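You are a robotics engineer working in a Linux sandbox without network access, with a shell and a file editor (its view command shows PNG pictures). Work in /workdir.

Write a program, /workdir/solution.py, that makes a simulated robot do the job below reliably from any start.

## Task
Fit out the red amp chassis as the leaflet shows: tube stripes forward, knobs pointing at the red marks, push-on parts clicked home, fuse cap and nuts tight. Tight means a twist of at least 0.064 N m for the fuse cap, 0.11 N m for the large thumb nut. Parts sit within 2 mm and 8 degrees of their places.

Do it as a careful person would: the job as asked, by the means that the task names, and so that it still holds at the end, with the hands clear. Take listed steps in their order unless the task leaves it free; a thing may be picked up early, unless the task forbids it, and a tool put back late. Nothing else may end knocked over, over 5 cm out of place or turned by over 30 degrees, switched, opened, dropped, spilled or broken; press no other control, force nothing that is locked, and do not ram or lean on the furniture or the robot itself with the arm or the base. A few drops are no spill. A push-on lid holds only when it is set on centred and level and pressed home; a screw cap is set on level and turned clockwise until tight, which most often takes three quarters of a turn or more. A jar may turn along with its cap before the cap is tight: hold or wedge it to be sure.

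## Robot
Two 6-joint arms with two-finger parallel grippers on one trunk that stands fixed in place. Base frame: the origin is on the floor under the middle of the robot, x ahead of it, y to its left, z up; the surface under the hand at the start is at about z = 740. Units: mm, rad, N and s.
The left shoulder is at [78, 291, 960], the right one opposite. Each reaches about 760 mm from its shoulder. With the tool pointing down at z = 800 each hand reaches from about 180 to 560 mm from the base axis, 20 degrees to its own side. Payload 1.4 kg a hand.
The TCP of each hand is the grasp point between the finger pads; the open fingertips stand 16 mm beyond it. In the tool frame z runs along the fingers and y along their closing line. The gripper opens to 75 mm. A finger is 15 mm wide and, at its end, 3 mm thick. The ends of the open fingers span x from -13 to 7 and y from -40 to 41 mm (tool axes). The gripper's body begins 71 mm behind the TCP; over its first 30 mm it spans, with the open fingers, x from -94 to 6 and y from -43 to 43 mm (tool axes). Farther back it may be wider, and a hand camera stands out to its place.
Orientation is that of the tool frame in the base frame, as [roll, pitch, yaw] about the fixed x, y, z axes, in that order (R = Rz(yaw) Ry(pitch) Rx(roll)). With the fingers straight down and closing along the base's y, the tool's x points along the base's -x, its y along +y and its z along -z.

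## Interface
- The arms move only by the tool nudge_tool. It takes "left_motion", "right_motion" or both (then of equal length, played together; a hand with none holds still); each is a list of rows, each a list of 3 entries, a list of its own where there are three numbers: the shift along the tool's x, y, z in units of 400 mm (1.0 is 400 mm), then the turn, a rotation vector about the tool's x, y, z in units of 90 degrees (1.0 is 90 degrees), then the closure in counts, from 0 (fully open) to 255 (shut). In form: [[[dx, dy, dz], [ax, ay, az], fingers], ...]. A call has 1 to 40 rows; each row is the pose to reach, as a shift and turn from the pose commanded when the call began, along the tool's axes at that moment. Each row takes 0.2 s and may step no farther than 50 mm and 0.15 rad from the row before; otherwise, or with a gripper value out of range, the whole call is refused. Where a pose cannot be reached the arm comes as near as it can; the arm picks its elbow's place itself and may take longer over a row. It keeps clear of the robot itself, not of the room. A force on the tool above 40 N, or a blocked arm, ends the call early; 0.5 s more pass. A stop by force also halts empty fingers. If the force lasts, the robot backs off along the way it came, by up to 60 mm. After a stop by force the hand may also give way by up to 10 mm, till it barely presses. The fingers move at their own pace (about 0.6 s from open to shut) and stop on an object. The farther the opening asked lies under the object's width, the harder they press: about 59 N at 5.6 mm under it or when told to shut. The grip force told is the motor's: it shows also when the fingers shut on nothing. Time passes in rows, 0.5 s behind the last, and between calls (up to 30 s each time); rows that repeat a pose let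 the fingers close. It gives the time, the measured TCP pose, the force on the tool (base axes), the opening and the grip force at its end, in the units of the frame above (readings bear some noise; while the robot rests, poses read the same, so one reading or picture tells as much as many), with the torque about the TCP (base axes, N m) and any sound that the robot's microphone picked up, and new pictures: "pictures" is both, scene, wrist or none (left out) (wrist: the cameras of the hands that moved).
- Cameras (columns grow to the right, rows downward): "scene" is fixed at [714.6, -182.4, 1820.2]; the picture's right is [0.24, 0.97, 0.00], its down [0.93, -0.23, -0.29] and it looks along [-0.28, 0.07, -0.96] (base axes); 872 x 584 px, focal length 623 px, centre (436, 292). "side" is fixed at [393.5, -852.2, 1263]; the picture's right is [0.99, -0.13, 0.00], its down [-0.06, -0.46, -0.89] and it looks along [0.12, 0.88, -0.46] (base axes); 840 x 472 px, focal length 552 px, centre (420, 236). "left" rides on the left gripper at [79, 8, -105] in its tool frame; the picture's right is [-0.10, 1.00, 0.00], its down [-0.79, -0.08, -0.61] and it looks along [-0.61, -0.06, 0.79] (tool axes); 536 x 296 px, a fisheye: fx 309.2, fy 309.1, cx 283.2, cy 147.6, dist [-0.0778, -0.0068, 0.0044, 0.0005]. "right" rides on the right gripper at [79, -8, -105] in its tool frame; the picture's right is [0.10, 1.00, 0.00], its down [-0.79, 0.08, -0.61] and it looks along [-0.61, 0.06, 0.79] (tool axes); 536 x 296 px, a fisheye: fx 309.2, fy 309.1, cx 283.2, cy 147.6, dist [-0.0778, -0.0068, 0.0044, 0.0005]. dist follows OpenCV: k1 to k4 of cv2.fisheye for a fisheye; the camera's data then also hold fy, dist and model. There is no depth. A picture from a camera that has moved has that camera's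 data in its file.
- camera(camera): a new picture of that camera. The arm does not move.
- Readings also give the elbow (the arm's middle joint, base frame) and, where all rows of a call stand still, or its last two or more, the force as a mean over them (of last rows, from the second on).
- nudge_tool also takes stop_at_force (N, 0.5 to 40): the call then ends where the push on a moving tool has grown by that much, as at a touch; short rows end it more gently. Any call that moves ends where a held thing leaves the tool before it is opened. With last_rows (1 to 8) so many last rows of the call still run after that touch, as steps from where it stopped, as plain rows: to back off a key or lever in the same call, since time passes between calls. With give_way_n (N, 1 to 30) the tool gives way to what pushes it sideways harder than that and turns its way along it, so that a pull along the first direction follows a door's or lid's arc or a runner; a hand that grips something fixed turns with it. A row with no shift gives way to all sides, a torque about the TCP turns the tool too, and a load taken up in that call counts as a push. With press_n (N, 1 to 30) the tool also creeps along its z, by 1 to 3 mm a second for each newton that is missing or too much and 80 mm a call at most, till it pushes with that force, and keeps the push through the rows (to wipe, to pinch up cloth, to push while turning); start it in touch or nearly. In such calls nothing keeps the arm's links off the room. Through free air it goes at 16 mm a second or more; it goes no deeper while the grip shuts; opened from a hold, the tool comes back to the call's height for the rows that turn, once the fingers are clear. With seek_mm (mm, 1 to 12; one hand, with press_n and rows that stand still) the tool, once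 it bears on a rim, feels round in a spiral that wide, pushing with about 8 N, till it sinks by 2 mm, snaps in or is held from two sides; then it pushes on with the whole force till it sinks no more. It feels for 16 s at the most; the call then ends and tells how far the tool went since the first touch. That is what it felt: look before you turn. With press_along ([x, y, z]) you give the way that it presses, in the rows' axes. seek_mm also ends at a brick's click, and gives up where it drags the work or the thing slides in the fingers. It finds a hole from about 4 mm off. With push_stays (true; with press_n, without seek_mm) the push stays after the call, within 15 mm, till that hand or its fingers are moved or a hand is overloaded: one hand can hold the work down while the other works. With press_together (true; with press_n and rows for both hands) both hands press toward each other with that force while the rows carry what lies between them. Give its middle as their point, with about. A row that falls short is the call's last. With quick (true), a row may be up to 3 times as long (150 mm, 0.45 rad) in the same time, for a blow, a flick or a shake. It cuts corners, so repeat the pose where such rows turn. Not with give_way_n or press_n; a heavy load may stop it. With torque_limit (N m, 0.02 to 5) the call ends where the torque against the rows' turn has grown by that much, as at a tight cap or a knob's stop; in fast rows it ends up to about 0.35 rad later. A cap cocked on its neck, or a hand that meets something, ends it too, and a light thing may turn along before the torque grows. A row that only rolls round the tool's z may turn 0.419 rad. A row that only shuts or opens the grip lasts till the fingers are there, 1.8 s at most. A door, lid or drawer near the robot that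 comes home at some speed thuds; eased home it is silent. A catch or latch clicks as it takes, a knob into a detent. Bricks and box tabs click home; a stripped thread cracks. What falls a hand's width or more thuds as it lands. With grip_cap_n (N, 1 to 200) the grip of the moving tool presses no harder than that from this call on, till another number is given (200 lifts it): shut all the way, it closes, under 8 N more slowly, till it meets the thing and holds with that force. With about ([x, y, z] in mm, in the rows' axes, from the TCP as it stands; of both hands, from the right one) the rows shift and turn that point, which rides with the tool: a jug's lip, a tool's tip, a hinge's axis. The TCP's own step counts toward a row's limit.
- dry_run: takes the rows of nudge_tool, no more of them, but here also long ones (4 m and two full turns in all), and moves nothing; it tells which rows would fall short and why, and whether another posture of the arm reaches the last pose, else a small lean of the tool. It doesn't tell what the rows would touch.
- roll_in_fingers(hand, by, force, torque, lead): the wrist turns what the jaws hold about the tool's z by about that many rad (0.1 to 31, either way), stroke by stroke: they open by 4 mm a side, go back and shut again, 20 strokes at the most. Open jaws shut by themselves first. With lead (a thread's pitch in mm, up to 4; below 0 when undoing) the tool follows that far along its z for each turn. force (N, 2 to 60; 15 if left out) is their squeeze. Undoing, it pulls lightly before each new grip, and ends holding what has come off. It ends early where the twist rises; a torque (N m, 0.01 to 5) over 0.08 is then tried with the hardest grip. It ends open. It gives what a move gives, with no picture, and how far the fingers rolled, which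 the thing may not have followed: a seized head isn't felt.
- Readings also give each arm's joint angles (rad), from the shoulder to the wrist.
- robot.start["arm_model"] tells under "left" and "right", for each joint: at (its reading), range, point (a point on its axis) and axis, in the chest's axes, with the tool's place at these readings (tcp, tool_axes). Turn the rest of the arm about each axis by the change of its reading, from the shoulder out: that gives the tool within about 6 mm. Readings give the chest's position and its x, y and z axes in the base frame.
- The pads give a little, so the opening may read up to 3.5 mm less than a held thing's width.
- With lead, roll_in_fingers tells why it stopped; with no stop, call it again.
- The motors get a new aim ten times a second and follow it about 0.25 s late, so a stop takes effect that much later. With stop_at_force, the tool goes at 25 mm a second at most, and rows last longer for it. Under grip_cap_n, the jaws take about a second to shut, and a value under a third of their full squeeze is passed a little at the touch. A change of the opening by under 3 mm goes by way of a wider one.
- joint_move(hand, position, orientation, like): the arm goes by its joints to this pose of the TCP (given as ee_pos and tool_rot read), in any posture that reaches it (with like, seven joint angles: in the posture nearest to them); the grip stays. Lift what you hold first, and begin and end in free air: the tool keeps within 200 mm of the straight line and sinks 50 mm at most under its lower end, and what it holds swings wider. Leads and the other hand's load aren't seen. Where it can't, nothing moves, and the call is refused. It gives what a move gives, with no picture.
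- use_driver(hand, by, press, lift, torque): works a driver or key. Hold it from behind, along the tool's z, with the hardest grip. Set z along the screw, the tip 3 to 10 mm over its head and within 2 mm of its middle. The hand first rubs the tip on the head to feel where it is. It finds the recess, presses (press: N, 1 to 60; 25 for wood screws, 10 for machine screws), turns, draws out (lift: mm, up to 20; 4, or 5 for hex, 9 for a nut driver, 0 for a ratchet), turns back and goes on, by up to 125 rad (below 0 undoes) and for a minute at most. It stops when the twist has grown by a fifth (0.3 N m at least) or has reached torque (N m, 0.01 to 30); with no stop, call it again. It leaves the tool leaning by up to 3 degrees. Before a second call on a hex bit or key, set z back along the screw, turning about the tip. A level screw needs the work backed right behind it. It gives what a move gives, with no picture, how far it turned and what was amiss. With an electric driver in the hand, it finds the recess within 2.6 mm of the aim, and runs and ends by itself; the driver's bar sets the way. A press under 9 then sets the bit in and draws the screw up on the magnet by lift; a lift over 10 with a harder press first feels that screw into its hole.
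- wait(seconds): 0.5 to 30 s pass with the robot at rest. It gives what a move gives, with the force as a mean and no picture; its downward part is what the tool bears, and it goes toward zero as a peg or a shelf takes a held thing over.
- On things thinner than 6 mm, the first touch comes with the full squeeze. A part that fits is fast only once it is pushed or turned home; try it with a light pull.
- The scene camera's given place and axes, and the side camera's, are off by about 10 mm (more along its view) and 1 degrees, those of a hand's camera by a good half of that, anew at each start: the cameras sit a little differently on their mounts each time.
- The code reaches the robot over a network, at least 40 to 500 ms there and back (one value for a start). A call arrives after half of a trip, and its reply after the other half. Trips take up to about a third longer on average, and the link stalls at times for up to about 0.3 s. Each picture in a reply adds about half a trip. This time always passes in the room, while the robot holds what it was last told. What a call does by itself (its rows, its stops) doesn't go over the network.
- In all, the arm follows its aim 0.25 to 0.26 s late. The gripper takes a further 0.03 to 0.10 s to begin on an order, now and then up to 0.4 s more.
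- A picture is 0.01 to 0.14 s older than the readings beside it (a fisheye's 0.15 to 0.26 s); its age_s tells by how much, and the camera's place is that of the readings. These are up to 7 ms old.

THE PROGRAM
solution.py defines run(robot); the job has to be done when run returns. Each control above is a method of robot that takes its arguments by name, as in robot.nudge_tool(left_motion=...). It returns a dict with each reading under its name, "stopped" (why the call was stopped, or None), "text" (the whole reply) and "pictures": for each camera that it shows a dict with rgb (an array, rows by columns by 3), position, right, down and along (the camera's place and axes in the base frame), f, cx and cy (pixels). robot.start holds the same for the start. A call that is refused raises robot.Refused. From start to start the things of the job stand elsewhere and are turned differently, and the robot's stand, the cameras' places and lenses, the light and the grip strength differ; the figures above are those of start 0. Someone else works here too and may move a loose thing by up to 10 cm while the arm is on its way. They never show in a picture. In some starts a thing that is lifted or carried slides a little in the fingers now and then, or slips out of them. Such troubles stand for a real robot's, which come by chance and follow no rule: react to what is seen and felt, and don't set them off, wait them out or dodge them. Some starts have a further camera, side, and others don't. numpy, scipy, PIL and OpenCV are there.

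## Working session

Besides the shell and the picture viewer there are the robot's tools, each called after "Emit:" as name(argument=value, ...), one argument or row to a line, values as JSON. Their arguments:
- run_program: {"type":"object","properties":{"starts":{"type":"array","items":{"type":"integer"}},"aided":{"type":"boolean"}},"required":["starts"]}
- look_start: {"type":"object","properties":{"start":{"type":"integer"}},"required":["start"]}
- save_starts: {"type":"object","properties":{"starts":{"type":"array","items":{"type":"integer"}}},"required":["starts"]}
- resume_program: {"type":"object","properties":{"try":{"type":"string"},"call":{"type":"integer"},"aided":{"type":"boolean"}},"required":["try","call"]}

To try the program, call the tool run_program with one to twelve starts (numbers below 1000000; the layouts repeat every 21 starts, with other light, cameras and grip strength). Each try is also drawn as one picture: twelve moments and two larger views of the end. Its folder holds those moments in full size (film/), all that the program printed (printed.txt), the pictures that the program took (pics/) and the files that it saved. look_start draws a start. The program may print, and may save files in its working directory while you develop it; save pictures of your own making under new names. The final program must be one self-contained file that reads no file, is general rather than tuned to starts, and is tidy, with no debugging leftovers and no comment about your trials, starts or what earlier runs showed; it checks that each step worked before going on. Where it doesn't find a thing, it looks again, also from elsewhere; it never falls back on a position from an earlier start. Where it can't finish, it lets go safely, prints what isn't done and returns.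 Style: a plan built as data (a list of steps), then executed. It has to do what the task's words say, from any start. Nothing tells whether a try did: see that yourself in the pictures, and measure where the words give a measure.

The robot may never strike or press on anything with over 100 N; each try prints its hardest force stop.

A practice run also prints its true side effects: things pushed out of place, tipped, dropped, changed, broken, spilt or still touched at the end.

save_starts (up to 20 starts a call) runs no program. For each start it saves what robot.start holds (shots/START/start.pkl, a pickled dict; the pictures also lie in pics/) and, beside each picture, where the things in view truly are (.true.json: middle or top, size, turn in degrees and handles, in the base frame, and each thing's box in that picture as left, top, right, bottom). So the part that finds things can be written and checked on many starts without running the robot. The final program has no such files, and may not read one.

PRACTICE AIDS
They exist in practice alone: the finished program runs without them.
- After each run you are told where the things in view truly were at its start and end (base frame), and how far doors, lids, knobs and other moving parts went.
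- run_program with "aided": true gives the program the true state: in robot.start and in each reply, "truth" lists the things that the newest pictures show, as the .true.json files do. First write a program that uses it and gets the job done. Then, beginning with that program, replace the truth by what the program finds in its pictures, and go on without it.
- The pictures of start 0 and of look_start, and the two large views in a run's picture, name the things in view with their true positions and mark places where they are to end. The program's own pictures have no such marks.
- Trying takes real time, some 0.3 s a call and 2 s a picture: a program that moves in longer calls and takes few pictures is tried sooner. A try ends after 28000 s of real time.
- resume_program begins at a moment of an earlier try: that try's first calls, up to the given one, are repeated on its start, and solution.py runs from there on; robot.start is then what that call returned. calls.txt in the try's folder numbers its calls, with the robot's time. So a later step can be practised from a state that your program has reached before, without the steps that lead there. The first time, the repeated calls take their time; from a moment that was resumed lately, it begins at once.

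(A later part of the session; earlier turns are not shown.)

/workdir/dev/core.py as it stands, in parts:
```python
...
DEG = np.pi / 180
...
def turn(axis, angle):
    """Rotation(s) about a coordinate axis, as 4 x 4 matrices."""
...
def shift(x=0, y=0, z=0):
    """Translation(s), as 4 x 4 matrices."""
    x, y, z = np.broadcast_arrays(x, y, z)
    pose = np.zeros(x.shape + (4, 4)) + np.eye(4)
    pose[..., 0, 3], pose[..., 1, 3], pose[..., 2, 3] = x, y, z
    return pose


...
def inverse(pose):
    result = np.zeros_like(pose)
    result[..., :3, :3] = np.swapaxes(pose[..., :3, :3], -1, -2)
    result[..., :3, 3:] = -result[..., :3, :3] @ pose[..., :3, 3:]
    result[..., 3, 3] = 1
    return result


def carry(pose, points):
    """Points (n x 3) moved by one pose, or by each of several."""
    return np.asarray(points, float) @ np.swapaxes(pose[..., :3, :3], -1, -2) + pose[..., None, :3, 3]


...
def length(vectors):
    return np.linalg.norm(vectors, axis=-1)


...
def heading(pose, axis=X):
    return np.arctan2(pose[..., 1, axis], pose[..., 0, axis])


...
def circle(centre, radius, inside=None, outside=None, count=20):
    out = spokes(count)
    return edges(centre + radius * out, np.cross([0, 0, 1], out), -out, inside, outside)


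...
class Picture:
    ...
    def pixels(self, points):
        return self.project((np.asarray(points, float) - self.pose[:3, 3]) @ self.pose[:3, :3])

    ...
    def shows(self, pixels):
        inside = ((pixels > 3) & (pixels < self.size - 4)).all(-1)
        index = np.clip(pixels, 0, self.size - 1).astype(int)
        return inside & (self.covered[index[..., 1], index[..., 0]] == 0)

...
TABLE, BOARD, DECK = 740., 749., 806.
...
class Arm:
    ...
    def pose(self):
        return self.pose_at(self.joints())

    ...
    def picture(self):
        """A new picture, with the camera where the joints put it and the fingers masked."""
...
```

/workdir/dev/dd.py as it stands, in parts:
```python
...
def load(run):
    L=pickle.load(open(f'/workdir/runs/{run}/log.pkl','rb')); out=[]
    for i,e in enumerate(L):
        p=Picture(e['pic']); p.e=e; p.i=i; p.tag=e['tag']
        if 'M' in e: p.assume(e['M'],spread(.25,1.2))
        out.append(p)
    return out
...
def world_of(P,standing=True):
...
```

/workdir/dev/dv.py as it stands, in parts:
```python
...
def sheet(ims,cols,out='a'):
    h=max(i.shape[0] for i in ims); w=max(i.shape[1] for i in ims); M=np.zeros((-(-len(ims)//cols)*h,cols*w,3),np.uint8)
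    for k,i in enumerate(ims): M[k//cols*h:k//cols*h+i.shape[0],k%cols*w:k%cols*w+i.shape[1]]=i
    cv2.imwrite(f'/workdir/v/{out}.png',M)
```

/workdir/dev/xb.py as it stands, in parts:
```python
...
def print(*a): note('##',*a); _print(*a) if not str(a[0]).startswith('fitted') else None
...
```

```bash
cd /workdir && cat dev/xb.py dev/x12.py; cat dev/s1.py; for s in 275 276 290; do echo "#### $s"; grep -v "  pic\|near \|slid" runs/025_start$s/trace.txt | grep -B14 "does not sit" | cut -c1-190; done | head -150
```

```text
# ---- logging harness (practice only)
import os, pickle, time, sys, traceback, fcntl
np.set_printoptions(suppress=True, precision=1, linewidth=200)
NAMES={'small pre':PREAMP,'black power':POWER,'brown rect':RECTIFIER,'tube shield':SHIELD,'pointer':KNOB,'ceramic':FUSE,'green pilot':JEWEL,'fuse cap':CAP,'large thumb':NUT,'tube guard':GUARD}
def kind_of(name): return next((v for k,v in NAMES.items() if name.startswith(k)),None)
def startno(): return int(re.search(r'start(\d+)',os.getcwd()).group(1))
def tpose(t,c):
    k=kind_of(t['name']); return shift(*(np.array(t['centre'])-c))@turn(Z,(t['yaw']+90)*DEG)@turn(Y,t['tilt']*DEG*(t['tilt']>4))@shift(z=-k.height/2)
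ROBOT=None; CAP_S=3600
class Overtime(BaseException): pass
def stack():
    f=sys._getframe(2); names=[]
    while f:
        n=f.f_code.co_name
        if n in('run','_run'): break
        if n not in('wrapper','call','<lambda>','<listcomp>','<genexpr>','send','take','picture'): names.append(n)
        f=f.f_back
    return names[::-1]
def note(*a):
    R=ROBOT; R.trace.write('%4d %4.0fs '%(R.n,R.last['time_s'])+' '.join(('%.2f'%x if isinstance(x,(float,np.floating)) else str(x)) for x in a)+'\n'); R.trace.flush()
class Logged:
    """robot wrapper that keeps every picture with the readings and the truth"""
    def __init__(s,robot):
        global ROBOT; ROBOT=s
        s.r=robot; s.start=robot.start; s.Refused=robot.Refused; s.last=robot.start; s.truth=robot.start.get('truth') or []; s.n=0; s.entry=None; s.count=0
        g=[t for t in s.truth if t['name']=='tube guard']; s.c=np.r_[g[0]['centre'][:2],0]+(167,0,0) if g else np.zeros(3)
        s.trace=open('trace.txt','w'); s.file=open('log.pkl','wb'); s.calls=open('moves.txt','w')
    def __getattr__(s,name):
        def call(**k):
            if s.last['time_s']>CAP_S: raise Overtime()
            r=getattr(s.r,name)(**k); s.n+=1
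            if name=='camera':
                s.flush(); s.truth=r.get('truth') or []; s.count+=1
                s.entry=dict(i=s.count-1,cam=k['camera'],tag='/'.join(stack()),pic=dict(r['pictures'][k['camera']]),n=s.n,c=s.c,read={a:b for a,b in s.last.items() if a not in('pictures','text','truth','arm_model')},truth=s.truth)
            elif name!='dry_run':
                s.last=r; h='left' if 'left_motion' in k or k.get('hand')=='left' else 'right'; heard=re.findall(r'heard:[^\n]*',r['text'])
                s.calls.write('%d %.0f %s %s rows%d pos%s F%s T%s open%.1f grip%.0f %s %s\n'%(s.n,r['time_s'],h[0],'/'.join(stack()[-3:]),len(k.get(h+'_motion',[])),r[h+'_ee_pos'],r[h+'_ft_force'],r[h+'_wrist_torque'],r[h+'_opening'],r[h+'_finger_force'],heard or '',r['stopped'] or '')); s.calls.flush()
                short=re.findall(r'out of reach[^\n]*',r['text'])
                if heard or r['stopped'] or short: note('   !!','/'.join(stack()[-3:]),heard,r['stopped'] or '',short or '')
            return r
        return call
    def flush(s):
        if s.entry: pickle.dump(s.entry,s.file); s.file.flush(); s.entry=None
def told(pose,kind):
    m=carry(pose,[kind.middle])[0]; return '%s%s t%.0f y%.0f'%(kind.name,m,np.arccos(np.clip(pose[Z,Z],-1,1))/DEG,heading(pose,X if abs(pose[Z,Z])>.9 else Z)/DEG)
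def versus(part):
    R=ROBOT; T=[t for t in R.truth if kind_of(t['name']) is part.shape]; s=told(part.pose,part.shape)+(' p%.2f/%.2f'%(part.within(22),part.within(5)) if len(part.odds)>1 else '')
    if not T: return s
    t=min(T,key=lambda t:length(np.array(t['centre'])-R.c-part.middle))
    return s+' | true-est %s t%.0f y%.0f'%(np.array(t['centre'])-R.c-part.middle,t['tilt'],wrapped((t['yaw']+90)*DEG)/DEG)
def after(owner,name):
    def deco(f):
        old=getattr(owner,name) if owner else globals()[name]
        def wrapper(*a,**k):
            r=old(*a,**k)
            try: f(r,*a,**k)
            except Exception: note('LOGGER',traceback.format_exc())
            return r
        setattr(owner,name,wrapper) if owner else globals().__setitem__(name,wrapper)
    return deco
@after(Lookout,'look')
def _(p,s,arm):
    w=s.world; p.i=ROBOT.entry['i']; ROBOT.entry.update(M=p.pose,cov=p.cov,guess=p.guess,covered=np.packbits(p.covered),mount=arm.mount,held=arm.held,holding=arm.part and w.parts.index(arm.part),chassis=w.chassis.pose,easel=w.easel.pose,base=w.base,errors=arm.errors,
        parts=[(b.shape.name,b.pose,bool(b.fitted)) for b in w.parts]); d=untwist(inverse(p.guess)@p.pose); shifted=(arm.pose()-getattr(arm,'was',arm.pose()))[:3,3]
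    note('  pic',p.i,arm.hand,'/'.join(ROBOT.entry['tag'].split('/')[-3:-1]),'moved %.1fdeg %.1fmm'%(length(d[:3])/DEG,length(d[3:])),'hand',shifted,'chassis',w.chassis.pose[:2,3],'%.1f'%(heading(w.chassis.pose)/DEG))
_picture=Arm.picture
def picture(arm): arm.was=arm.pose(); return _picture(arm)
Arm.picture=picture
@after(Lookout,'overview')
def _(p,s,*a,**k): ROBOT.entry.update(M=p.pose,cov=p.cov,chassis=s.world.chassis.pose); note('  pic',ROBOT.entry['i'],'overview')
@after(Lookout,'sort_out')
def _(r,s,*a): note('sorted; missing',[k.name for k in s.missing()],'; '.join('%s %.0f'%(told(p.pose,p.shape),p.score) for p in s.world.parts if not p.fitted))
@after(Lookout,'inspect')
def _(r,s,part,*a): note('inspected',told(part.pose,part.shape),'->',r and versus(r)+' score %.0f'%r.score)
@after(None,'best_near')
def _(r,scans,kind,pose,cov): d=untwist(inverse(pose)@r[0]); note('    near',stack()[-2],kind.name,'score %.1f'%r[1],d[:3]/DEG,d[3:])
@after(None,'refine')
def _(r,part,*a): note('    refined',stack()[-2],versus(part))
def shown(m,arm): 
    return '%s cost %.1f final %s width %.0f'%(m.arm.hand,m.cost,m.final,m.width)+(' tool pitch %.0f'%(np.arccos(-(m.target@m.grasp)[Z,Z])/DEG)+' to '+str(m.target[:3,3])+' t%.0f'%(np.arccos(np.clip(m.target[Z,Z],-1,1))/DEG) if m.target is not None else ' FETCH')
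@after(Planner,'plan_pick')
def _(m,s,part,goal): note('plan pick',shown(m,None),'grasp at',m.grasp[:3,3],'pick pitch %.0f'%(np.arccos(-(part.pose@m.grasp)[Z,Z])/DEG))
@after(Planner,'plan_carry')
def _(m,s,*a): note('plan carry',shown(m,None))
@after(Fitter,'hover')
def _(r,s,arm,*a): note('   held',versus(arm.part),'open %.1f'%arm.opening)
@after(Arm,'shut')
def _(r,arm,f): stack()[-1]=='screw' or note('   shut %.0f N open %.1f'%(f,arm.opening))
@after(Arm,'settle')
def _(r,arm,pose=None,*a,**k): pose=arm.pose_at(arm.aim) if pose is None else pose; d=untwist(inverse(arm.pose())@pose); note('   settled',stack()[-1],'%.1fdeg'%(length(d[:3])/DEG),(pose-arm.pose())[:3,3])
@after(Fitter,'height')
def _(r,arm,T): note('   height',stack()[-1],float(r),'xy',(arm.pose()@arm.held-T)[:2,3],'aim',(arm.pose_at(arm.aim)@arm.held-T)[:3,3])
Fitter.height=staticmethod(Fitter.height)
@after(Arm,'slide')
def _(r,arm,*a,**k): note('   slid',stack()[-1],(arm.pose_at(arm.aim)-arm.pose())[:3,3])
@after(Arm,'press')
def _(r,arm,rows,point,force):
    d=untwist(inverse(arm.pose())@arm.pose_at(arm.aim)); R=arm.reading
    note('   press',force,'origin',(arm.pose()@arm.held)[:3,3] if arm.part and len(rows)<3 else '','z %.1f'%arm.pose()[Z,3],'lag %.1f'%((arm.pose()[:3,:3]@d[:3])[Z]/DEG),'T %.3f'%R[arm.hand+'_wrist_torque'][Z],'open %.1f grip %.0f'%(arm.opening,R[arm.hand+'_finger_force']),'rows',len(rows))
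def locked(f):
    def wrapper(*a,**k):
        with open('/tmp/heavy%d.lock'%(startno()%2),'w') as lock:
            fcntl.flock(lock,fcntl.LOCK_EX); return f(*a,**k)
    return wrapper
Lookout.sort_out=locked(Lookout.sort_out)
_print=print
def print(*a): note('##',*a); _print(*a) if not str(a[0]).startswith('fitted') else None
def report(t0):
    import resource; ROBOT.flush(); _print('cpu %.0f s, %d pictures, %d calls, %.0f s, %d MB'%(time.process_time()-t0,ROBOT.count,ROBOT.n,ROBOT.last['time_s'],resource.getrusage(0).ru_maxrss/1000))
_run=run
def run(robot):
    t0=time.process_time()
    try: _run(Logged(robot))
    except Overtime: _print('OVERTIME')
    finally: report(t0)
# subsets of the plan, going on after failures
def run(robot):
    t0=time.process_time(); R=Logged(robot); F=Fitter(R,PLAN); F.plan=[PLAN[k] for k in SUBSETS.get(startno(),range(len(PLAN)))]; failed=[]
    try:
        F.begin()
        for _ in range(2*len(F.plan)):
          for step in F.undone()[:1]:
            note('==== step',PLAN.index(step),step.name)
            try: F.fit(step); note('fitted')
            except Exception as e:
                print('FAILED',step.name,repr(e)); note(traceback.format_exc()); F.plan.remove(step); failed.append(step)
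                try: F.finish()
                except Exception: note(traceback.format_exc())
        F.finish(); F.overview()
    except (Exception,Overtime) as e: print('ENDED',repr(e)); note(traceback.format_exc())
    finally: _print('not done',[PLAN.index(s) for s in failed+F.undone()]); report(t0)
SUBSETS={}
SUBSETS={273:[4,5,6],275:[4,7,8,9],276:[4,5,6,11],277:[4,11],281:[4,11,9],282:[4,5,6,11],283:[0,1,4,11],285:[4,5,6,11],286:[4,5,6,9],289:[4,10,12],290:[4,7,8,9],293:[4,11]}
#### 275
 140  352s     refined fit rectifier[ -24.6 -309.5  804.8] t0 y-21 p0.99/0.99 | true-est [-0.4  0.5 -1.8] t0 y-24
 143  361s    settled pick 0.3deg [-0.4 -0.2 -0.6]
 144  363s    shut 45 N open 36.7
 145  364s plan carry right cost 0.1 final True width 38 tool pitch 10 to [ -10.  -103.2  806.5] t0
 147  373s    settled hover 0.5deg [ 0.7 -1.9 -0.7]
 148  373s    held rectifier[ -10.8 -101.1  889. ] t1 y-0 p0.99/0.89 | true-est [ -0.2   0.1 -20. ] t3 y-9 open 34.0
 152  383s    settled insert 0.3deg [ 0.9 -1.  -0.6]
 156  391s    settled insert 0.4deg [ 1.  -1.2 -0.6]
 159  395s    !! insert/probe/dip ['heard: snap']  
 159  395s    height dip 18.23 xy [-0.4  1.8] aim [ 0.  -0.   5.4]
 163  400s    !! release/let_go/open_to ['heard: pop']  
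 168  408s     refined fit rectifier[  -9.6 -102.8  859.8] t0 y-9 p0.99/0.99 | true-est [-0.4 -0.2 -1.8] t0 y-9
 170  414s     refined fit rectifier[ -10.  -102.4  859.9] t0 y-9 p0.99/0.99 | true-est [ 0.  -0.6 -1.9] t0 y-9
 172  419s     refined fit rectifier[  -9.9 -103.1  859.5] t0 y-9 p0.99/0.99 | true-est [-0.1  0.1 -1.5] t0 y-9
 172  419s ## rectifier: it does not sit as the leaflet shows
--
 175  432s    settled pick 0.1deg [ 0.9 -0.3  0.5]
 176  432s     refined fit rectifier[  -9.7 -102.7  859. ] t0 y-10 p0.99/0.99 | true-est [-0.3 -0.3 -1. ] t0 y-9
 178  438s    settled pick 0.3deg [ 0.7  0.1 -0.3]
 179  440s    shut 45 N open 36.4
 180  441s plan carry right cost 0.1 final True width 38 tool pitch 10 to [ -10.1 -103.   806.5] t0
 182  446s    settled hover 0.5deg [1.5 0.4 2. ]
 183  446s    held rectifier[ -11.7 -103.2  886.1] t0 y-0 p0.98/0.94 | true-est [-1.3 -1.8  0.9] t0 y2 open 36.4
 185  450s    settled insert 0.3deg [ 0.3  0.6 -0.2]
 188  454s    height dip 4.04 xy [0.6 0.6] aim [ 0.  -0.   5.4]
 190  457s    !! click/push_home/press ['heard: snap']  
 190  457s    press 4 origin [  -9.4 -102.1  804.3] z 873.2 lag -0.0 T -0.050 open 36.2 grip 41 rows 2
 198  469s     refined fit rectifier[  -9.9 -102.3  859.5] t0 y6 p0.99/0.99 | true-est [-0.1 -0.7 -0.5] t0 y2
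 200  475s     refined fit rectifier[ -10.  -102.4  857.5] t0 y6 p0.99/0.99 | true-est [ 0.  -0.6  1.5] t0 y2
 202  481s     refined fit rectifier[  -9.9 -103.   859.6] t0 y6 p0.99/0.99 | true-est [-0.1  0.  -0.6] t0 y2
 202  481s ## rectifier: it does not sit as the leaflet shows
#### 276
 296  756s    settled pick 0.1deg [-1.2  0.3 -0.4]
 297  757s    shut 45 N open 27.0
 298  759s plan carry right cost 0.6 final True width 29 tool pitch 10 to [-11.9  39.5 806.5] t0
 302  773s    settled hover 0.1deg [-0.5 -0.7 -1.7]
 303  773s    held power tube[-11.7  40.1 879.1] t0 y-1 p0.98/0.94 | true-est [-0.3 -0.1  0.9] t0 y-4 open 27.0
 306  780s    settled insert 0.2deg [ 0.6  0.1 -0.2]
 309  785s    height dip 8.93 xy [ 0.8 -0.6] aim [0.  0.  5.4]
 310  787s    height dip 4.13 xy [-0.8  0.1] aim [-0.8  0.7  1.9]
 312  790s    !! click/push_home/press ['heard: snap']  
 312  790s    press 4 origin [-12.   39.1 805.5] z 859.6 lag 0.3 T 0.190 open 27.0 grip 41 rows 2
 315  793s    !! release/let_go/open_to ['heard: pop']  
 320  803s     refined fit power tube[-12.2  38.7 850.1] t0 y-10 p0.45/0.39 | true-est [ 0.2  1.3 -1.1] t0 y-4
 322  809s     refined fit power tube[-13.9  40.  850.4] t0 y-7 p1.00/1.00 | true-est [ 1.9  0.  -1.4] t0 y-4
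 324  817s     refined fit power tube[-12.7  40.3 849.8] t0 y-7 p1.00/1.00 | true-est [ 0.7 -0.3 -0.8] t0 y-4
 324  817s ## first power tube: it does not sit as the leaflet shows
--
 471 1166s     refined fit power tube[ -26.6 -310.6  795. ] t0 y33 p0.99/0.99 | true-est [-0.4 -0.4 -1. ] t0 y30
 474 1174s    settled pick 0.1deg [-0.6  0.2  0.2]
 475 1176s    shut 45 N open 27.7
 476 1177s plan carry right cost 0.1 final True width 29 tool pitch 10 to [-12.9 -14.3 806.5] t0
 480 1192s    settled hover 0.1deg [-0.3  0.7  0.4]
 481 1192s    held power tube[-12.8 -15.1 877.6] t0 y-1 p0.98/0.96 | true-est [0.8 0.1 0.4] t0 y-4 open 27.7
 485 1201s    settled insert 0.3deg [-0.7 -1.  -2.5]
 489 1210s    settled insert 0.1deg [-0.6  0.5  0.5]
 492 1214s    height dip 6.39 xy [ 0.8 -0.2] aim [-0.   0.   5.4]
 494 1217s    !! click/push_home/press ['heard: snap']  
 494 1217s    press 4 origin [-12.1 -14.7 806.8] z 871.2 lag 0.1 T 0.030 open 27.7 grip 42 rows 2
 502 1230s     refined fit power tube[-12.4 -14.1 851.5] t1 y-3 p0.36/0.11 | true-est [ 0.4  0.1 -2.5] t0 y-4
 504 1236s     refined fit power tube[-12.6 -14.9 851.5] t1 y-10 p0.49/0.42 | true-est [ 0.6  0.9 -2.5] t0 y-4
 506 1241s     refined fit power tube[-12.9 -15.1 852.1] t2 y-10 p1.00/1.00 | true-est [ 0.9  1.1 -3.1] t0 y-4
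 506 1241s ## second power tube: it does not sit as the leaflet shows
--
 510 1260s    settled pick 0.2deg [ 0.9  0.3 -1.2]
 511 1260s     refined fit power tube[-12.4 -13.8 852.5] t2 y-11 p1.00/1.00 | true-est [ 0.4 -0.2 -3.5] t0 y-4
 515 1271s    settled pick 0.2deg [-0.5 -0.8  0.1]
 516 1272s    shut 45 N open 27.8
 517 1274s    !! lifts/rise/follow ['heard: pop']  
 517 1274s plan carry left cost 0.1 final True width 29 tool pitch 10 to [-12.7 -14.  806.5] t0
 519 1278s    settled hover 0.2deg [1.5 0.2 1.4]
 520 1278s    held power tube[-14.1 -14.1 876.9] t0 y-1 p0.99/0.95 | true-est [ 1.1  0.1 -3.9] t2 y6 open 27.8
 524 1288s    settled insert 0.3deg [-0.3  0.4 -1.5]
 526 1292s    settled insert 0.2deg [-0.   0.   0.6]
 529 1296s    height dip 5.06 xy [-1. -1.] aim [0.  0.  5.4]
 538 1310s     refined fit power tube[-12.8 -13.3 853.8] t0 y8 p0.99/0.99 | true-est [ 0.8 -0.7 -4.8] t0 y6
 540 1320s     refined fit power tube[-12.6 -14.  852.5] t0 y9 p0.99/0.99 | true-est [ 0.6 -0.  -3.5] t0 y6
 542 1330s     refined fit power tube[-13.9 -13.9 853.1] t0 y5 p1.00/1.00 | true-est [ 1.9 -0.1 -4.1] t0 y6
 542 1330s ## second power tube: it does not sit as the leaflet shows
#### 290
  74  216s    settled pick 0.3deg [ 0.2  0.  -0.3]
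  75  218s    shut 45 N open 37.8
  76  220s plan carry right cost 0.9 final True width 38 tool pitch 10 to [ -10.  -103.3  806.5] t0
  80  235s    settled hover 0.2deg [0.6 0.3 0. ]
  81  235s    held rectifier[ -10.5 -103.5  887.6] t0 y-0 p0.98/0.93 | true-est [-1.5 -0.5  1.4] t0 y4 open 37.5
  83  240s    settled insert 0.2deg [ 0.4 -0.  -0.4]
  87  248s    settled insert 0.1deg [-0.9 -0.2  0.7]
  90  253s    height dip 5.10 xy [ 1.3 -0.1] aim [ 0.  -0.   5.4]
  92  256s    press 4 origin [  -8.8 -103.6  805.8] z 873.6 lag 0.1 T -0.030 open 37.5 grip 41 rows 2
  93  257s    !! click/push_home/press ['heard: snap']  
  93  257s    press 8 origin [ -10.2 -102.2  804.5] z 872.3 lag -0.1 T 0.040 open 37.5 grip 41 rows 2
 101  269s     refined fit rectifier[ -10.  -102.5  860.5] t0 y6 p0.91/0.91 | true-est [ 0.  -0.5 -1.5] t0 y4
 103  274s     refined fit rectifier[ -10.2 -102.3  860. ] t0 y6 p0.91/0.91 | true-est [ 0.2 -0.7 -1. ] t0 y4
 105  280s     refined fit rectifier[ -10.7 -102.8  859.6] t0 y6 p0.99/0.99 | true-est [ 0.7 -0.2 -0.6] t0 y4
 105  280s ## rectifier: it does not sit as the leaflet shows
```

```bash
cd /workdir && grep -h "pop" runs/02[05]_*/trace.txt | awk '{print $4}' | sort | uniq -c | sort -rn; echo; grep -c "snap" runs/02[05]_*/trace.txt | tr '\n' ' '; echo; grep -h "##" runs/02[05]_*/trace.txt | sed 's/^[^#]*## //' | sed 's/first //;s/second //;s/third //' | sort | uniq -c | sort -rn | cut -c1-150; grep -B4 -A1 "open_to.*pop" runs/02[05]_*/moves.txt | cut -c1-220
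```

```text
      9 lifts/rise/follow
      5 click/release/relax
      3 fit/pick/shut
      2 release/let_go/open_to

runs/020_start252/trace.txt:10 runs/020_start253/trace.txt:14 runs/020_start254/trace.txt:12 runs/020_start255/trace.txt:11 runs/020_start256/trace.txt:12 runs/020_start257/trace.txt:12 runs/020_start258/trace.txt:12 runs/020_start259/trace.txt:10 runs/020_start260/trace.txt:10 runs/025_start273/trace.txt:3 runs/025_start275/trace.txt:6 runs/025_start276/trace.txt:7 runs/025_start277/trace.txt:1 runs/025_start281/trace.txt:2 runs/025_start282/trace.txt:4 runs/025_start283/trace.txt:3 runs/025_start285/trace.txt:4 runs/025_start286/trace.txt:5 runs/025_start289/trace.txt:1 runs/025_start290/trace.txt:5 runs/025_start293/trace.txt:2 
     37 pilot jewel: no way to take the jewel
     30 rectifier: the hand is held off its place
     18 shield: no way to take the shield
     10 pilot jewel: it did not come up in the fingers
      8 rectifier: stopped in row 5 (right hand): the arm was blocked (forearm on something outside); the commanded pose is now the measured one
      8 guard: no way to take the guard
      7 power tube: it does not sit as the leaflet shows
      7 knob: it is no longer where it was
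      6 rectifier: stopped in row 5 (right hand): the arm was blocked; the commanded pose is now the measured one
      5 shield: it did not come up in the fingers
      3 rectifier: stopped in row 7 (right hand): the arm was blocked; the commanded pose is now the measured one
      3 rectifier: it does not sit as the leaflet shows
      3 rectifier: it does not find its way in
      3 preamp tube: it does not sit as the leaflet shows
      3 pilot jewel: the hand is held off its place
      3 pilot jewel: it is no longer where it was
      3 knob: no way to take the knob
      3 FAILED pilot jewel Lost('the pilot jewel does not go on')
      3 ENDED Overtime()
      2 thumb nut: stopped in row 18 (right hand): the held thing left the tool; the commanded pose is now the measured one
      2 shield: it is no longer where it was
      2 rectifier: stopped in row 7 (right hand): the arm was blocked (forearm on something outside); the commanded pose is now the measured one
      2 rectifier: stopped in row 3 (right hand): the arm was blocked (forearm on something outside); the commanded pose is now the measured one
      2 rectifier: it is no longer where it was
      2 power tube: it did not come up in the fingers
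      2 pilot jewel: out of reach
      2 pilot jewel: it does not find its way in
      2 knob: it did not come up in the fingers
      2 FAILED rectifier Lost('cannot find a rectifier')
      2 FAILED pilot jewel Lost('cannot find a jewel')
      1 thumb nut: stopped in row 25 (left hand): the held thing left the tool; the commanded pose is now the measured one
      1 thumb nut: stopped in row 23 (left hand): the held thing left the tool; the commanded pose is now the measured one
      1 thumb nut: stopped in row 22 (right hand): the held thing left the tool; the commanded pose is now the measured one
      1 thumb nut: stopped in row 20 (left hand): the held thing left the tool; the commanded pose is now the measured one
      1 thumb nut: stopped in row 18 (left hand): the held thing left the tool; the commanded pose is now the measured one
      1 thumb nut: stopped in row 17 (right hand): the held thing left the tool; the commanded pose is now the measured one
      1 thumb nut: stopped in row 15 (right hand): the held thing left the tool; the commanded pose is now the measured one
      1 thumb nut: stopped in row 12 (right hand): the held thing left the tool; the commanded pose is now the measured one
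      1 thumb nut: it is no longer where it was
      1 rectifier: the arm is not where it was sent
      1 rectifier: stopped in row 31 (right hand): the arm was blocked; the commanded pose is now the measured one
      1 rectifier: stopped in row 3 (right hand): the arm was blocked; the commanded pose is now the measured one
      1 rectifier: stopped in row 2 (right hand): the arm was blocked; the commanded pose is now the measured one
      1 rectifier: it did not come up in the fingers
      1 preamp tube: it is no longer where it was
      1 power tube: stopped in row 2 (right hand): the force on the tool passed its limit at 40 N (the readings are from after the stop); the commande
      1 pilot jewel: it does not click home
      1 knob: the hand is held off its place
      1 knob: it has slipped out of the fingers
      1 guard: it is no longer where it was
      1 guard: it does not go down into its place
      1 FAILED thumb nut Lost('the second thumb nut does not get tight')
      1 FAILED shield Lost('the second shield does not go on')
      1 FAILED rectifier Lost('the rectifier does not go on')
      1 FAILED preamp tube Lost('the second preamp tube does not go on')
runs/025_start275/moves.txt-159 395 r insert/probe/dip rows8 pos[494.9, -156.2, 894.1] F[2.5, 1.6, 9.5] T[0.33, 0.38, 0.03] open34.0 grip40 ['heard: snap'] 
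runs/025_start275/moves.txt-160 396 r click/slide/follow rows3 pos[495.1, -156.2, 893.3] F[3.3, 1.4, 12.6] T[0.29, 0.55, 0.09] open34.0 grip41  
runs/025_start275/moves.txt-161 397 r fit/click/push_home rows1 pos[495.1, -156.3, 893.4] F[3.3, 1.4, 11.9] T[0.37, 0.5, 0.07] open34.0 grip41  
runs/025_start275/moves.txt-162 398 r click/release/relax rows1 pos[494.4, -156.2, 894.9] F[-2.0, -1.0, 0.6] T[0.26, 0.16, 0.05] open34.0 grip41  
runs/025_start275/moves.txt:163 400 r release/let_go/open_to rows1 pos[496.4, -158.4, 895.1] F[-0.2, -0.4, 1.5] T[0.04, 0.04, 0.0] open61.2 grip0 ['heard: pop'] 
runs/025_start275/moves.txt-164 402 r let_go/slide/follow rows6 pos[495.9, -168.7, 951.0] F[-4.2, -0.9, -3.2] T[0.04, -0.03, -0.03] open61.2 grip0  
--
runs/025_start276/moves.txt-311 788 r click/slide/follow rows2 pos[400.2, 30.9, 860.5] F[0.4, -1.0, 0.4] T[-0.02, 0.01, 0.02] open27.0 grip40  
runs/025_start276/moves.txt-312 790 r click/push_home/press rows2 pos[400.2, 30.3, 858.2] F[4.1, 1.2, 5.0] T[-0.22, 0.44, 0.19] open27.0 grip41 ['heard: snap'] 
runs/025_start276/moves.txt-313 791 r fit/click/push_home rows1 pos[400.1, 30.8, 858.5] F[-4.9, -4.5, -1.6] T[0.06, 0.09, 0.06] open27.0 grip40  
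runs/025_start276/moves.txt-314 792 r click/release/relax rows1 pos[400.5, 30.2, 858.9] F[-3.5, -3.5, -2.4] T[0.04, 0.11, 0.04] open27.0 grip41  
runs/025_start276/moves.txt:315 793 r release/let_go/open_to rows1 pos[400.5, 31.3, 860.8] F[-0.7, -1.6, -1.3] T[0.02, -0.04, 0.03] open50.9 grip0 ['heard: pop'] 
runs/025_start276/moves.txt-316 795 r let_go/slide/follow rows6 pos[415.5, 5.5, 914.8] F[3.7, 2.6, 0.4] T[-0.03, -0.04, -0.03] open50.9 grip0  
```

```bash
cd /workdir && for s in 252 253 254 255 256 257 258 259 260; do echo -n "$s: "; grep "==== step" runs/020_start$s/trace.txt | awk '{printf "%s@%s ", $5, $2}'; tail -1 runs/020_start$s/trace.txt | awk '{print $2}'; done; ls runs/020_start253; tail -5 runs/020_start253/printed.txt; free -m; nproc
```

```text
252: 0@142s 1@312s 2@398s 3@472s 4@538s 5@2163s 6@2235s 7@2403s 8@2495s 9@2568s 10@2675s 11@2739s 12@2904s 13@3211s 14@3275s 15@3559s 
253: 0@154s 1@266s 2@817s 3@897s 4@1036s 5@1182s 6@1330s 7@1416s 8@1503s 9@1584s 10@1655s 11@1717s 12@1778s 13@1997s 14@2063s 15@2335s 2622s
254: 0@145s 1@314s 2@403s 3@470s 4@533s 5@733s 6@900s 7@1183s 8@1264s 9@1332s 10@2152s 11@2214s 12@2302s 13@2492s 
255: 0@148s 1@308s 2@455s 3@525s 4@582s 5@719s 6@864s 7@1196s 8@1310s 9@1380s 10@1461s 11@1533s 12@1617s 13@1840s 14@1914s 15@2199s 2479s
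256: 0@150s 1@438s 2@573s 3@642s 4@720s 5@943s 6@1107s 7@1324s 8@1417s 9@1500s 10@1576s 11@1643s 12@2155s 13@2369s 14@2441s 15@2774s 3047s
257: 0@138s 1@303s 2@1747s 3@1825s 4@1883s 5@2007s 6@2308s 7@2490s 8@2567s 9@2633s 10@2699s 11@2765s 12@3069s 13@3241s 14@3318s 
258: 0@167s 1@346s 2@584s 3@658s 4@720s 5@886s 6@1063s 7@1141s 8@1223s 9@1321s 10@1400s 11@1474s 12@1531s 13@1727s 14@1792s 15@2096s 2814s
259: 0@140s 1@311s 2@389s 3@448s 4@1376s 5@1628s 6@1748s 7@1889s 8@1964s 9@2041s 10@2202s 11@2267s 12@2347s 13@2526s 14@2600s 15@2883s 3165s
260: 0@143s 1@250s 2@448s 3@512s 4@573s 5@1269s 6@1430s 7@1517s 8@1601s 9@1669s 10@1792s 11@1871s 12@2308s 13@2501s 14@2589s 15@2900s 3193s
calls.txt
film.png
moves.txt
printed.txt
solution.py
trace.txt
second preamp tube: it does not sit as the leaflet shows
first thumb nut: stopped in row 22 (right hand): the held thing left the tool; the commanded pose is now the measured one
second thumb nut: stopped in row 18 (right hand): the held thing left the tool; the commanded pose is now the measured one
not done []
cpu 255 s, 202 pictures, 1063 calls, 2622 s, 432 MB
               total        used        free      shared  buff/cache   available
Mem:            3984         330        3336          13         545        3654
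Swap:              0           0           0
2
```

```bash
cd /workdir && ls dev/bench | tr '\n' ' ' | cut -c1-1500; echo; cat dev/b1.py dev/t13.py; cat dev/lg.py; cat tools/ed.py
```

```text
i_00_105.pkl i_00_126.pkl i_00_147.pkl i_01_106.pkl i_01_127.pkl i_01_148.pkl i_01_253.pkl i_02_107.pkl i_03_108.pkl i_03_255.pkl i_04_130.pkl i_04_151.pkl i_04_256.pkl i_05_131.pkl i_05_152.pkl i_06_258.pkl i_07_112.pkl i_08_134.pkl i_08_155.pkl i_08_260.pkl i_09_135.pkl i_09_156.pkl i_10_157.pkl i_11_137.pkl i_13_160.pkl i_14_140.pkl i_14_161.pkl i_18_123.pkl s_00_105.pkl s_00_126.pkl s_00_147.pkl s_00_252.pkl s_01_106.pkl s_01_127.pkl s_01_148.pkl s_01_253.pkl s_02_107.pkl s_02_254.pkl s_03_108.pkl s_03_255.pkl s_04_130.pkl s_04_151.pkl s_04_256.pkl s_05_131.pkl s_05_152.pkl s_05_257.pkl s_06_111.pkl s_06_258.pkl s_07_112.pkl s_07_259.pkl s_08_134.pkl s_08_155.pkl s_08_260.pkl s_09_135.pkl s_09_156.pkl s_10_136.pkl s_10_157.pkl s_11_137.pkl s_12_138.pkl s_13_139.pkl s_13_160.pkl s_14_140.pkl s_14_161.pkl s_15_141.pkl s_18_123.pkl s_19_124.pkl 

"""b1.py [names...] : survey benchmark"""
from lg import *
import time,os,multiprocessing as mp
def truths(E):
    c=E[-1]['c']; T=[]
    for e in E:
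        for t in e['truth']:
            k=kind_of(t['name'])
            if k and not any(k is o and length(np.array(t['centre'])-c-m)<8 for o,m,_ in T): T.append((k,np.array(t['centre'])-c,t['tilt']))
    return T
def one(f):
    cv2.setNumThreads(1)
    E=pickle.load(open(f,'rb')); last=[e for e in E if 'parts' in e][-1]; w=world_of(last); w.parts=[]
    kinds=[s.kind for s in PLAN]+[DISH]; P=[picture(e) for e in E]; t0=time.process_time()
    found=find_parts([Scan(p,w,w.parts) for p in P],kinds,bench_tiles(),[],False); T=truths(E); s=''; used=set(); bad=0
    for p in found:
        if p.shape is DISH: continue
        c=[(length(m-p.middle),j) for j,(k,m,_) in enumerate(T) if k is p.shape]; d,j=min(c,default=(99,None))
        if d<15:
            used.add(j)
            if d>6 or p.score<2*p.shape.least or abs(tilt_of(p.pose)/DEG-T[j][2])>12 and not(p.shape is SHIELD): s+=f" | {p.shape.name} s{p.score:.0f} d{d:.0f} t{tilt_of(p.pose)/DEG:.0f}/{T[j][2]}"
        elif p.shape is not NUT or p.score<25: s+=f" | FALSE {p.shape.name} {p.middle[:2].round()} s{p.score:.0f}"; bad+=1
    for j,(k,m,t) in enumerate(T):
        if j not in used: s+=f" | MISS {k.name} {m[:2].round()} t{t}"; bad+=1
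    return os.path.basename(f)[2:-4]+' %.0fs'%(time.process_time()-t0)+s.replace('. ',' ').replace('.]',']'),bad
if __name__=='__main__':
    F=sorted(glob.glob('/workdir/dev/bench/s_*.pkl')); F=[f for f in F if len(sys.argv)<2 or f[:-4].split('_')[-1] in sys.argv[1:]]; n=0
    with mp.Pool(2) as pool:
        for s,bad in pool.imap(one,F): print(s,flush=True); n+=bad
    print('bad',n)
"""t13.py START name x y : evidence layers at a true part in the survey"""
from b1 import *
f=glob.glob('bench/s_*_%s.pkl'%sys.argv[1])[0]; kind=KINDS[sys.argv[2]]; place=np.array([float(sys.argv[3]),float(sys.argv[4]),755])
E=pickle.load(open(f,'rb')); last=[e for e in E if 'parts' in e][-1]; w=world_of(last); w.parts=[]; P=[picture(e) for e in E]; S=[Scan(p,w,[]) for p in P]
k,m,t=min((x for x in truths(E) if x[0] is kind),key=lambda x:length(x[1]-place))
poses,scores=candidates(S,kind,attitudes(kind,False),bench_tiles(m,20),[],np.random.default_rng(0),6); b=scores.argmax(); print(m,t,scores.round(),tilt_of(poses)/DEG)
ims=[];lab=[]
for e,p,s in zip(E,P,S):
    c=p.pixels(m[None])[0]
    if p.shows(c[None])[0] and carry(inverse(p.pose),[m])[0,2]>0 and (length(p.pose[:3,3]-m)<420 or not p.fisheye):
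        cut=lambda im: cv2.getRectSubPix(im,(80,80),tuple(map(float,c)))
        L=s.maps[FINE].astype(float); mat=L[8+kind.materials[-1]]; ed=L[:8].max(0)
        col=lambda a: np.uint8(np.clip(np.dstack([128-1.27*a,128+1.27*a,128+0*a]),0,255))
        ims.append(np.vstack([cut(p.rgb),cut(col(mat)),cut(col(ed))])); lab.append('%d %.0f'%(e['i'],total_score([s],kind,poses[b:b+1])[0,0]))
sheet(ims[:9],'t13_%s.png'%sys.argv[1],9,1.6,lab)
import sys,pickle,glob; sys.path.insert(0,'/workdir/dev')
from core import *
np.set_printoptions(suppress=True, precision=1, linewidth=200)
NAMES={'small pre':PREAMP,'black power':POWER,'brown rect':RECTIFIER,'tube shield':SHIELD,'pointer':KNOB,'ceramic':FUSE,'green pilot':JEWEL,'fuse cap':CAP,'large thumb':NUT,'tube guard':GUARD}
KINDS={k.name:k for k in [*NAMES.values(),DISH]}
def kind_of(name): return next((v for k,v in NAMES.items() if name.startswith(k)),None)
def entries(run,start):
    with open('/workdir/runs/%03d_start%d/log.pkl'%(int(run),int(start)),'rb') as f:
        while True:
            try: yield pickle.load(f)
            except (EOFError,pickle.UnpicklingError): return
def picture(e):
    p=Picture(e['pic']); p.assume(e['M'],e['cov'])
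    if 'covered' in e: p.covered=np.unpackbits(e['covered'])[:p.covered.size].reshape(p.covered.shape)
    return p
def world_of(e):
    w=World(); w.chassis.pose=e['chassis']; w.easel.pose=e['easel']; w.others=[w.easel]; w.base=w.trunk.pose=e['base']
    for n,p,f in e['parts']: w.parts.append(Part(KINDS[n],p,None,20,f))
    return w
def true_near(e,kind,place):
    T=[t for t in e['truth'] if kind_of(t['name']) is kind]
    return min(T,key=lambda t:length(np.array(t['centre'])-e['c']-place),default=None)
def sheet(images,out,cols=3,scale=1,labels=None):
    ims=[cv2.resize(np.ascontiguousarray(i),None,fx=scale,fy=scale,interpolation=cv2.INTER_CUBIC) for i in images]; h=max(i.shape[0] for i in ims); w=max(i.shape[1] for i in ims)
    S=np.zeros((h*((len(ims)-1)//cols+1),w*cols,3),np.uint8)
    for k,i in enumerate(ims):
        if labels: cv2.putText(i,str(labels[k]),(3,14),0,.5,(255,0,0),1)
        S[k//cols*h:k//cols*h+i.shape[0],k%cols*w:k%cols*w+i.shape[1]]=i
    cv2.imwrite('/workdir/v/'+out,S[...,::-1])
class Still:
    def __init__(s,e): s.start=e['read']
def arm_of(e,w,hand=None):
    hand=hand or e['cam']; a=Arm(Still(e),hand,w)
    if hand==e['cam']: a.errors=e['errors'].copy(); a.finger_mount=e['mount']@inverse(twist(a.errors[9:]))
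    a.aim=a.joints(); return a
def sub(f,a,b,n=1):
    f=f if '/' in f else __import__('glob').glob(f'/workdir/src/{f}*.py')[0]
    s=open(f).read(); assert s.count(a)>=1,(f,a); open(f,'w').write(s.replace(a,b) if n==0 else s.replace(a,b,n))
def between(f,a,b,new):
    f=f if '/' in f else __import__('glob').glob(f'/workdir/src/{f}*.py')[0]
    s=open(f).read(); i=s.index(a); j=s.index(b,i) if b else len(s); open(f,'w').write(s[:i]+new+s[j:])
```

```bash
cd /workdir && grep -h -A8 "plan carry.*final False.*751.4" runs/025_*/trace.txt | grep -c "plan carry"; for f in runs/025_*/trace.txt; do awk '/plan carry.*final False.*751\.4/{on=1;s=""} on&&/height dip/{s=s" "$5} on&&(/set_down/||/##/){print FILENAME, s, $3,$4,$5,$6,$7,$8; on=0}' $f; done | cut -c1-220 | uniq | head -40; grep -h "slid set_down\|slid insert" runs/020_*/trace.txt | sed 's/.*slid //; s/\[//; s/\]//' | awk '{print $1, int($4+(($4>0)?0.5:-0.5))}' | sort -k1,1 -k2n | uniq -c | tr '\n' ';'
```

```text
43
runs/025_start273/trace.txt  pic 41 right set_down/insert moved 0.1deg
runs/025_start273/trace.txt  pic 73 right set_down/insert moved 0.1deg
runs/025_start275/trace.txt  pic 35 right set_down/insert moved 0.1deg
runs/025_start276/trace.txt  ## rectifier: stopped in row 31
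runs/025_start276/trace.txt  ## rectifier: stopped in row 5
runs/025_start276/trace.txt  ## rectifier: stopped in row 7
runs/025_start276/trace.txt  ## rectifier: stopped in row 3
runs/025_start276/trace.txt  ## rectifier: stopped in row 5
runs/025_start276/trace.txt  ## rectifier: stopped in row 7
runs/025_start276/trace.txt  ## rectifier: stopped in row 5
runs/025_start276/trace.txt  ## rectifier: stopped in row 3
runs/025_start276/trace.txt  ## rectifier: stopped in row 5
runs/025_start276/trace.txt  ## rectifier: stopped in row 7
runs/025_start276/trace.txt  ## rectifier: stopped in row 5
runs/025_start276/trace.txt  ## rectifier: stopped in row 2
runs/025_start276/trace.txt  ## rectifier: stopped in row 7
runs/025_start276/trace.txt  ## rectifier: stopped in row 5
runs/025_start276/trace.txt  ## rectifier: stopped in row 3
runs/025_start276/trace.txt  ## rectifier: stopped in row 5
runs/025_start276/trace.txt  ## rectifier: stopped in row 7
runs/025_start276/trace.txt  slid set_down [ 1.3 -0.6 -1.1]
runs/025_start276/trace.txt  pic 59 right set_down/insert moved 0.2deg
runs/025_start276/trace.txt  pic 95 right set_down/insert moved 0.2deg
runs/025_start277/trace.txt  pic 41 right set_down/insert moved 0.2deg
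runs/025_start281/trace.txt  pic 36 right set_down/insert moved 0.2deg
runs/025_start282/trace.txt  pic 41 right set_down/insert moved 0.1deg
runs/025_start282/trace.txt  pic 77 right set_down/insert moved 0.1deg
runs/025_start283/trace.txt  pic 173 right set_down/insert moved 0.3deg
runs/025_start285/trace.txt  pic 41 right set_down/insert moved 0.1deg
runs/025_start285/trace.txt  pic 51 right set_down/insert moved 0.2deg
runs/025_start285/trace.txt  pic 54 right set_down/insert moved 0.1deg
runs/025_start286/trace.txt  pic 35 right set_down/insert moved 0.2deg
runs/025_start286/trace.txt  pic 54 right set_down/insert moved 0.1deg
runs/025_start286/trace.txt  pic 70 right set_down/insert moved 0.1deg
runs/025_start289/trace.txt  pic 43 right set_down/insert moved 0.1deg
runs/025_start293/trace.txt  pic 42 right set_down/insert moved 0.1deg
      1 insert -4;      2 insert -3;      6 insert -2;     18 insert -1;     45 insert 0;     44 insert 1;     16 insert 2;      9 insert 3;      1 set_down -13;      2 set_down -8;      3 set_down -7;      4 set_down -6;     38 set_down -5;     30 set_down -4;     18 set_down -3;      3 set_down -2;     11 set_down -1;     32 set_down 0;     29 set_down 1;     15 set_down 2;
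```

```bash
cd /workdir && for f in runs/025_*/trace.txt; do awk '/pic.*set_down\/insert/{on=1;s=""} on&&/height dip/{s=s" "$5} on&&(/slid set_down/||/##/){print substr(FILENAME,15,3), s, "|", $5,$6,$7,$8; on=0}' $f; done | cut -c1-200; grep -m12 "height dip" runs/025_start285/trace.txt | tail -8
cat > dev/t14.py <<'E'
"""t14.py START x y [size]: crops round a place with the easel's paper outline and foot"""
from b1 import *
ims=[];lab=[]
for st in sys.argv[1].split(','):
  place=np.array([float(sys.argv[2]),float(sys.argv[3]),750])
  E=[]
  for f in sorted(glob.glob('/workdir/dev/bench/?_*_%s.pkl'%st)):
    D=pickle.load(open(f,'rb'))
    for d in D: E+= [d] if isinstance(d,dict) and 'pic' in d else [x for x in (d if isinstance(d,(list,tuple)) else d.values()) for x in (x if isinstance(x,list) else [x]) if isinstance(x,dict) and 'pic' in x]
  last=[e for e in E if 'parts' in e][-1]; w=world_of(last); print(st,'easel',w.easel.pose[:3,3],heading(w.easel.pose)/DEG, 'place in easel',carry(inverse(w.easel.pose),[place]))
  C=[]
  for e in E:
    p=picture(e); c=p.pixels(place[None])[0]; d=length(p.pose[:3,3]-place)
    if p.fisheye and p.shows(c[None])[0] and carry(inverse(p.pose),[place])[0,2]>0: C.append((d,e['i'],p,c))
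  for d,i,p,c in sorted(C,key=lambda x:x[0])[:4]:
    im=cv2.resize(cv2.getRectSubPix(p.rgb,(90,90),tuple(map(float,c))),None,fx=3,fy=3,interpolation=cv2.INTER_CUBIC)
    lean=w.easel.pose@shift(z=TABLE+2)@turn(Y,29.5*DEG)
    pts=carry(lean,[(0,y,0) for y in range(-208,0,8)]+[(0,-208,u) for u in range(0,100,8)])
    for q in (p.pixels(pts)-c)*3+134.5: cv2.circle(im,tuple(int(v) for v in q),1,(255,0,0),-1)
    ims.append(im); lab.append('%s/%d %.0f'%(st,i,d))
sheet(ims,'t.png',4,1,lab)
E
cd dev && python3 t14.py 130,151,256 138 -202
```

```text
273  4.88 | [-0. 0. -3.2] 
273  4.17 | [ 0.7 0.5 -3.9]
273  3.68 | [-1.9 1. -3.6] 
275  4.54 | [-2.5 1.2 -4.5] 
275  4.38 | [-0.1 0.2 -3.2] 
276  2.65 | [-0.2 0.2 -2.2] 
276  4.03 | [ 0.7 0.7 -4.2]
276  4.69 | [-2.8 0.5 -6.1] 
276  3.99 | [ 1.2 1. -3.6]
277  3.62 | [-0.7 0.3 -4.4] 
277  2.61 | [ 1.4 0.3 -3.4]
281  5.25 | [-1.3 0.4 -4.5] 
281  3.16 | [-0.1 1.2 -4.1] 
282  3.73 | [-0.7 -0.4 -2.5] 
282  4.96 | [-0.2 0.3 -4.2] 
282  5.41 | [-2.7 2. -6.3] 
283  3.72 | [-0.3 1.5 -1.9] 
283  4.46 | [-0.5 0.5 -2.9] 
285  3.63 | [-0.6 0.6 -2.8] 
285  10.90 10.72 10.74 10.92 10.82 10.92 10.88 10.56 10.64 10.74 10.84 11.19 10.81 10.75 10.93 10.83 11.03 10.73 10.77 10.67 10.85 10.84 10.84 10.86 10.92 10.74 | it does not find
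285  11.01 11.11 11.01 11.19 11.10 11.00 11.16 11.32 11.26 11.03 11.15 11.10 11.18 11.16 11.37 11.23 11.20 10.78 10.92 11.34 11.24 10.99 11.08 11.25 11.33 11.21 | it does not find
285  11.07 11.05 11.00 11.08 11.26 11.41 11.00 10.90 11.31 11.11 10.95 11.25 10.98 11.01 11.24 10.90 11.18 11.10 11.11 11.10 11.03 11.02 11.18 11.17 11.32 11.23 | it does not find
286  12.57 9.78 5.34 | [-0.8 -0. -2.6] 
286  3.41 | [-2.3 -1.3 -5.9] 
286  2.93 | [-1.8 -1.5 -3.3] 
289  4.61 | [ 0.4 -1.1 -1.4]
289  4.72 | [-1.4 -1.6 -4.3] 
293  4.13 | [-0.7 -0.6 -3.5] 
 149  333s    height dip 10.92 xy [2.7 2.2] aim [1.1 1.4 3.7]
 150  336s    height dip 10.82 xy [ 0.1 -0.9] aim [-2.1 -0.4  3.8]
 151  338s    height dip 10.92 xy [ 3.4 -2. ] aim [ 2.  -1.3  3.8]
 152  340s    height dip 10.88 xy [0.9 2.7] aim [-0.7  2.5  3.9]
 153  342s    height dip 10.56 xy [-0.6 -3.1] aim [-1.3 -2.5  3.9]
 154  344s    height dip 10.64 xy [4.9 1. ] aim [2.8 1.  3.8]
 155  347s    height dip 10.74 xy [-1.6  1.8] aim [-2.9  1.2  3.8]
 156  349s    height dip 10.84 xy [ 3.4 -3.3] aim [ 1.4 -3.   3.8]
130 easel [181.   7.   0.] -10.0 place in easel [[  -6.1 -213.3  750. ]]
151 easel [181.   7.   0.] -10.0 place in easel [[  -6.1 -213.3  750. ]]
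256 easel [181.   7.   0.] -10.0 place in easel [[  -6.1 -213.3  750. ]]
```

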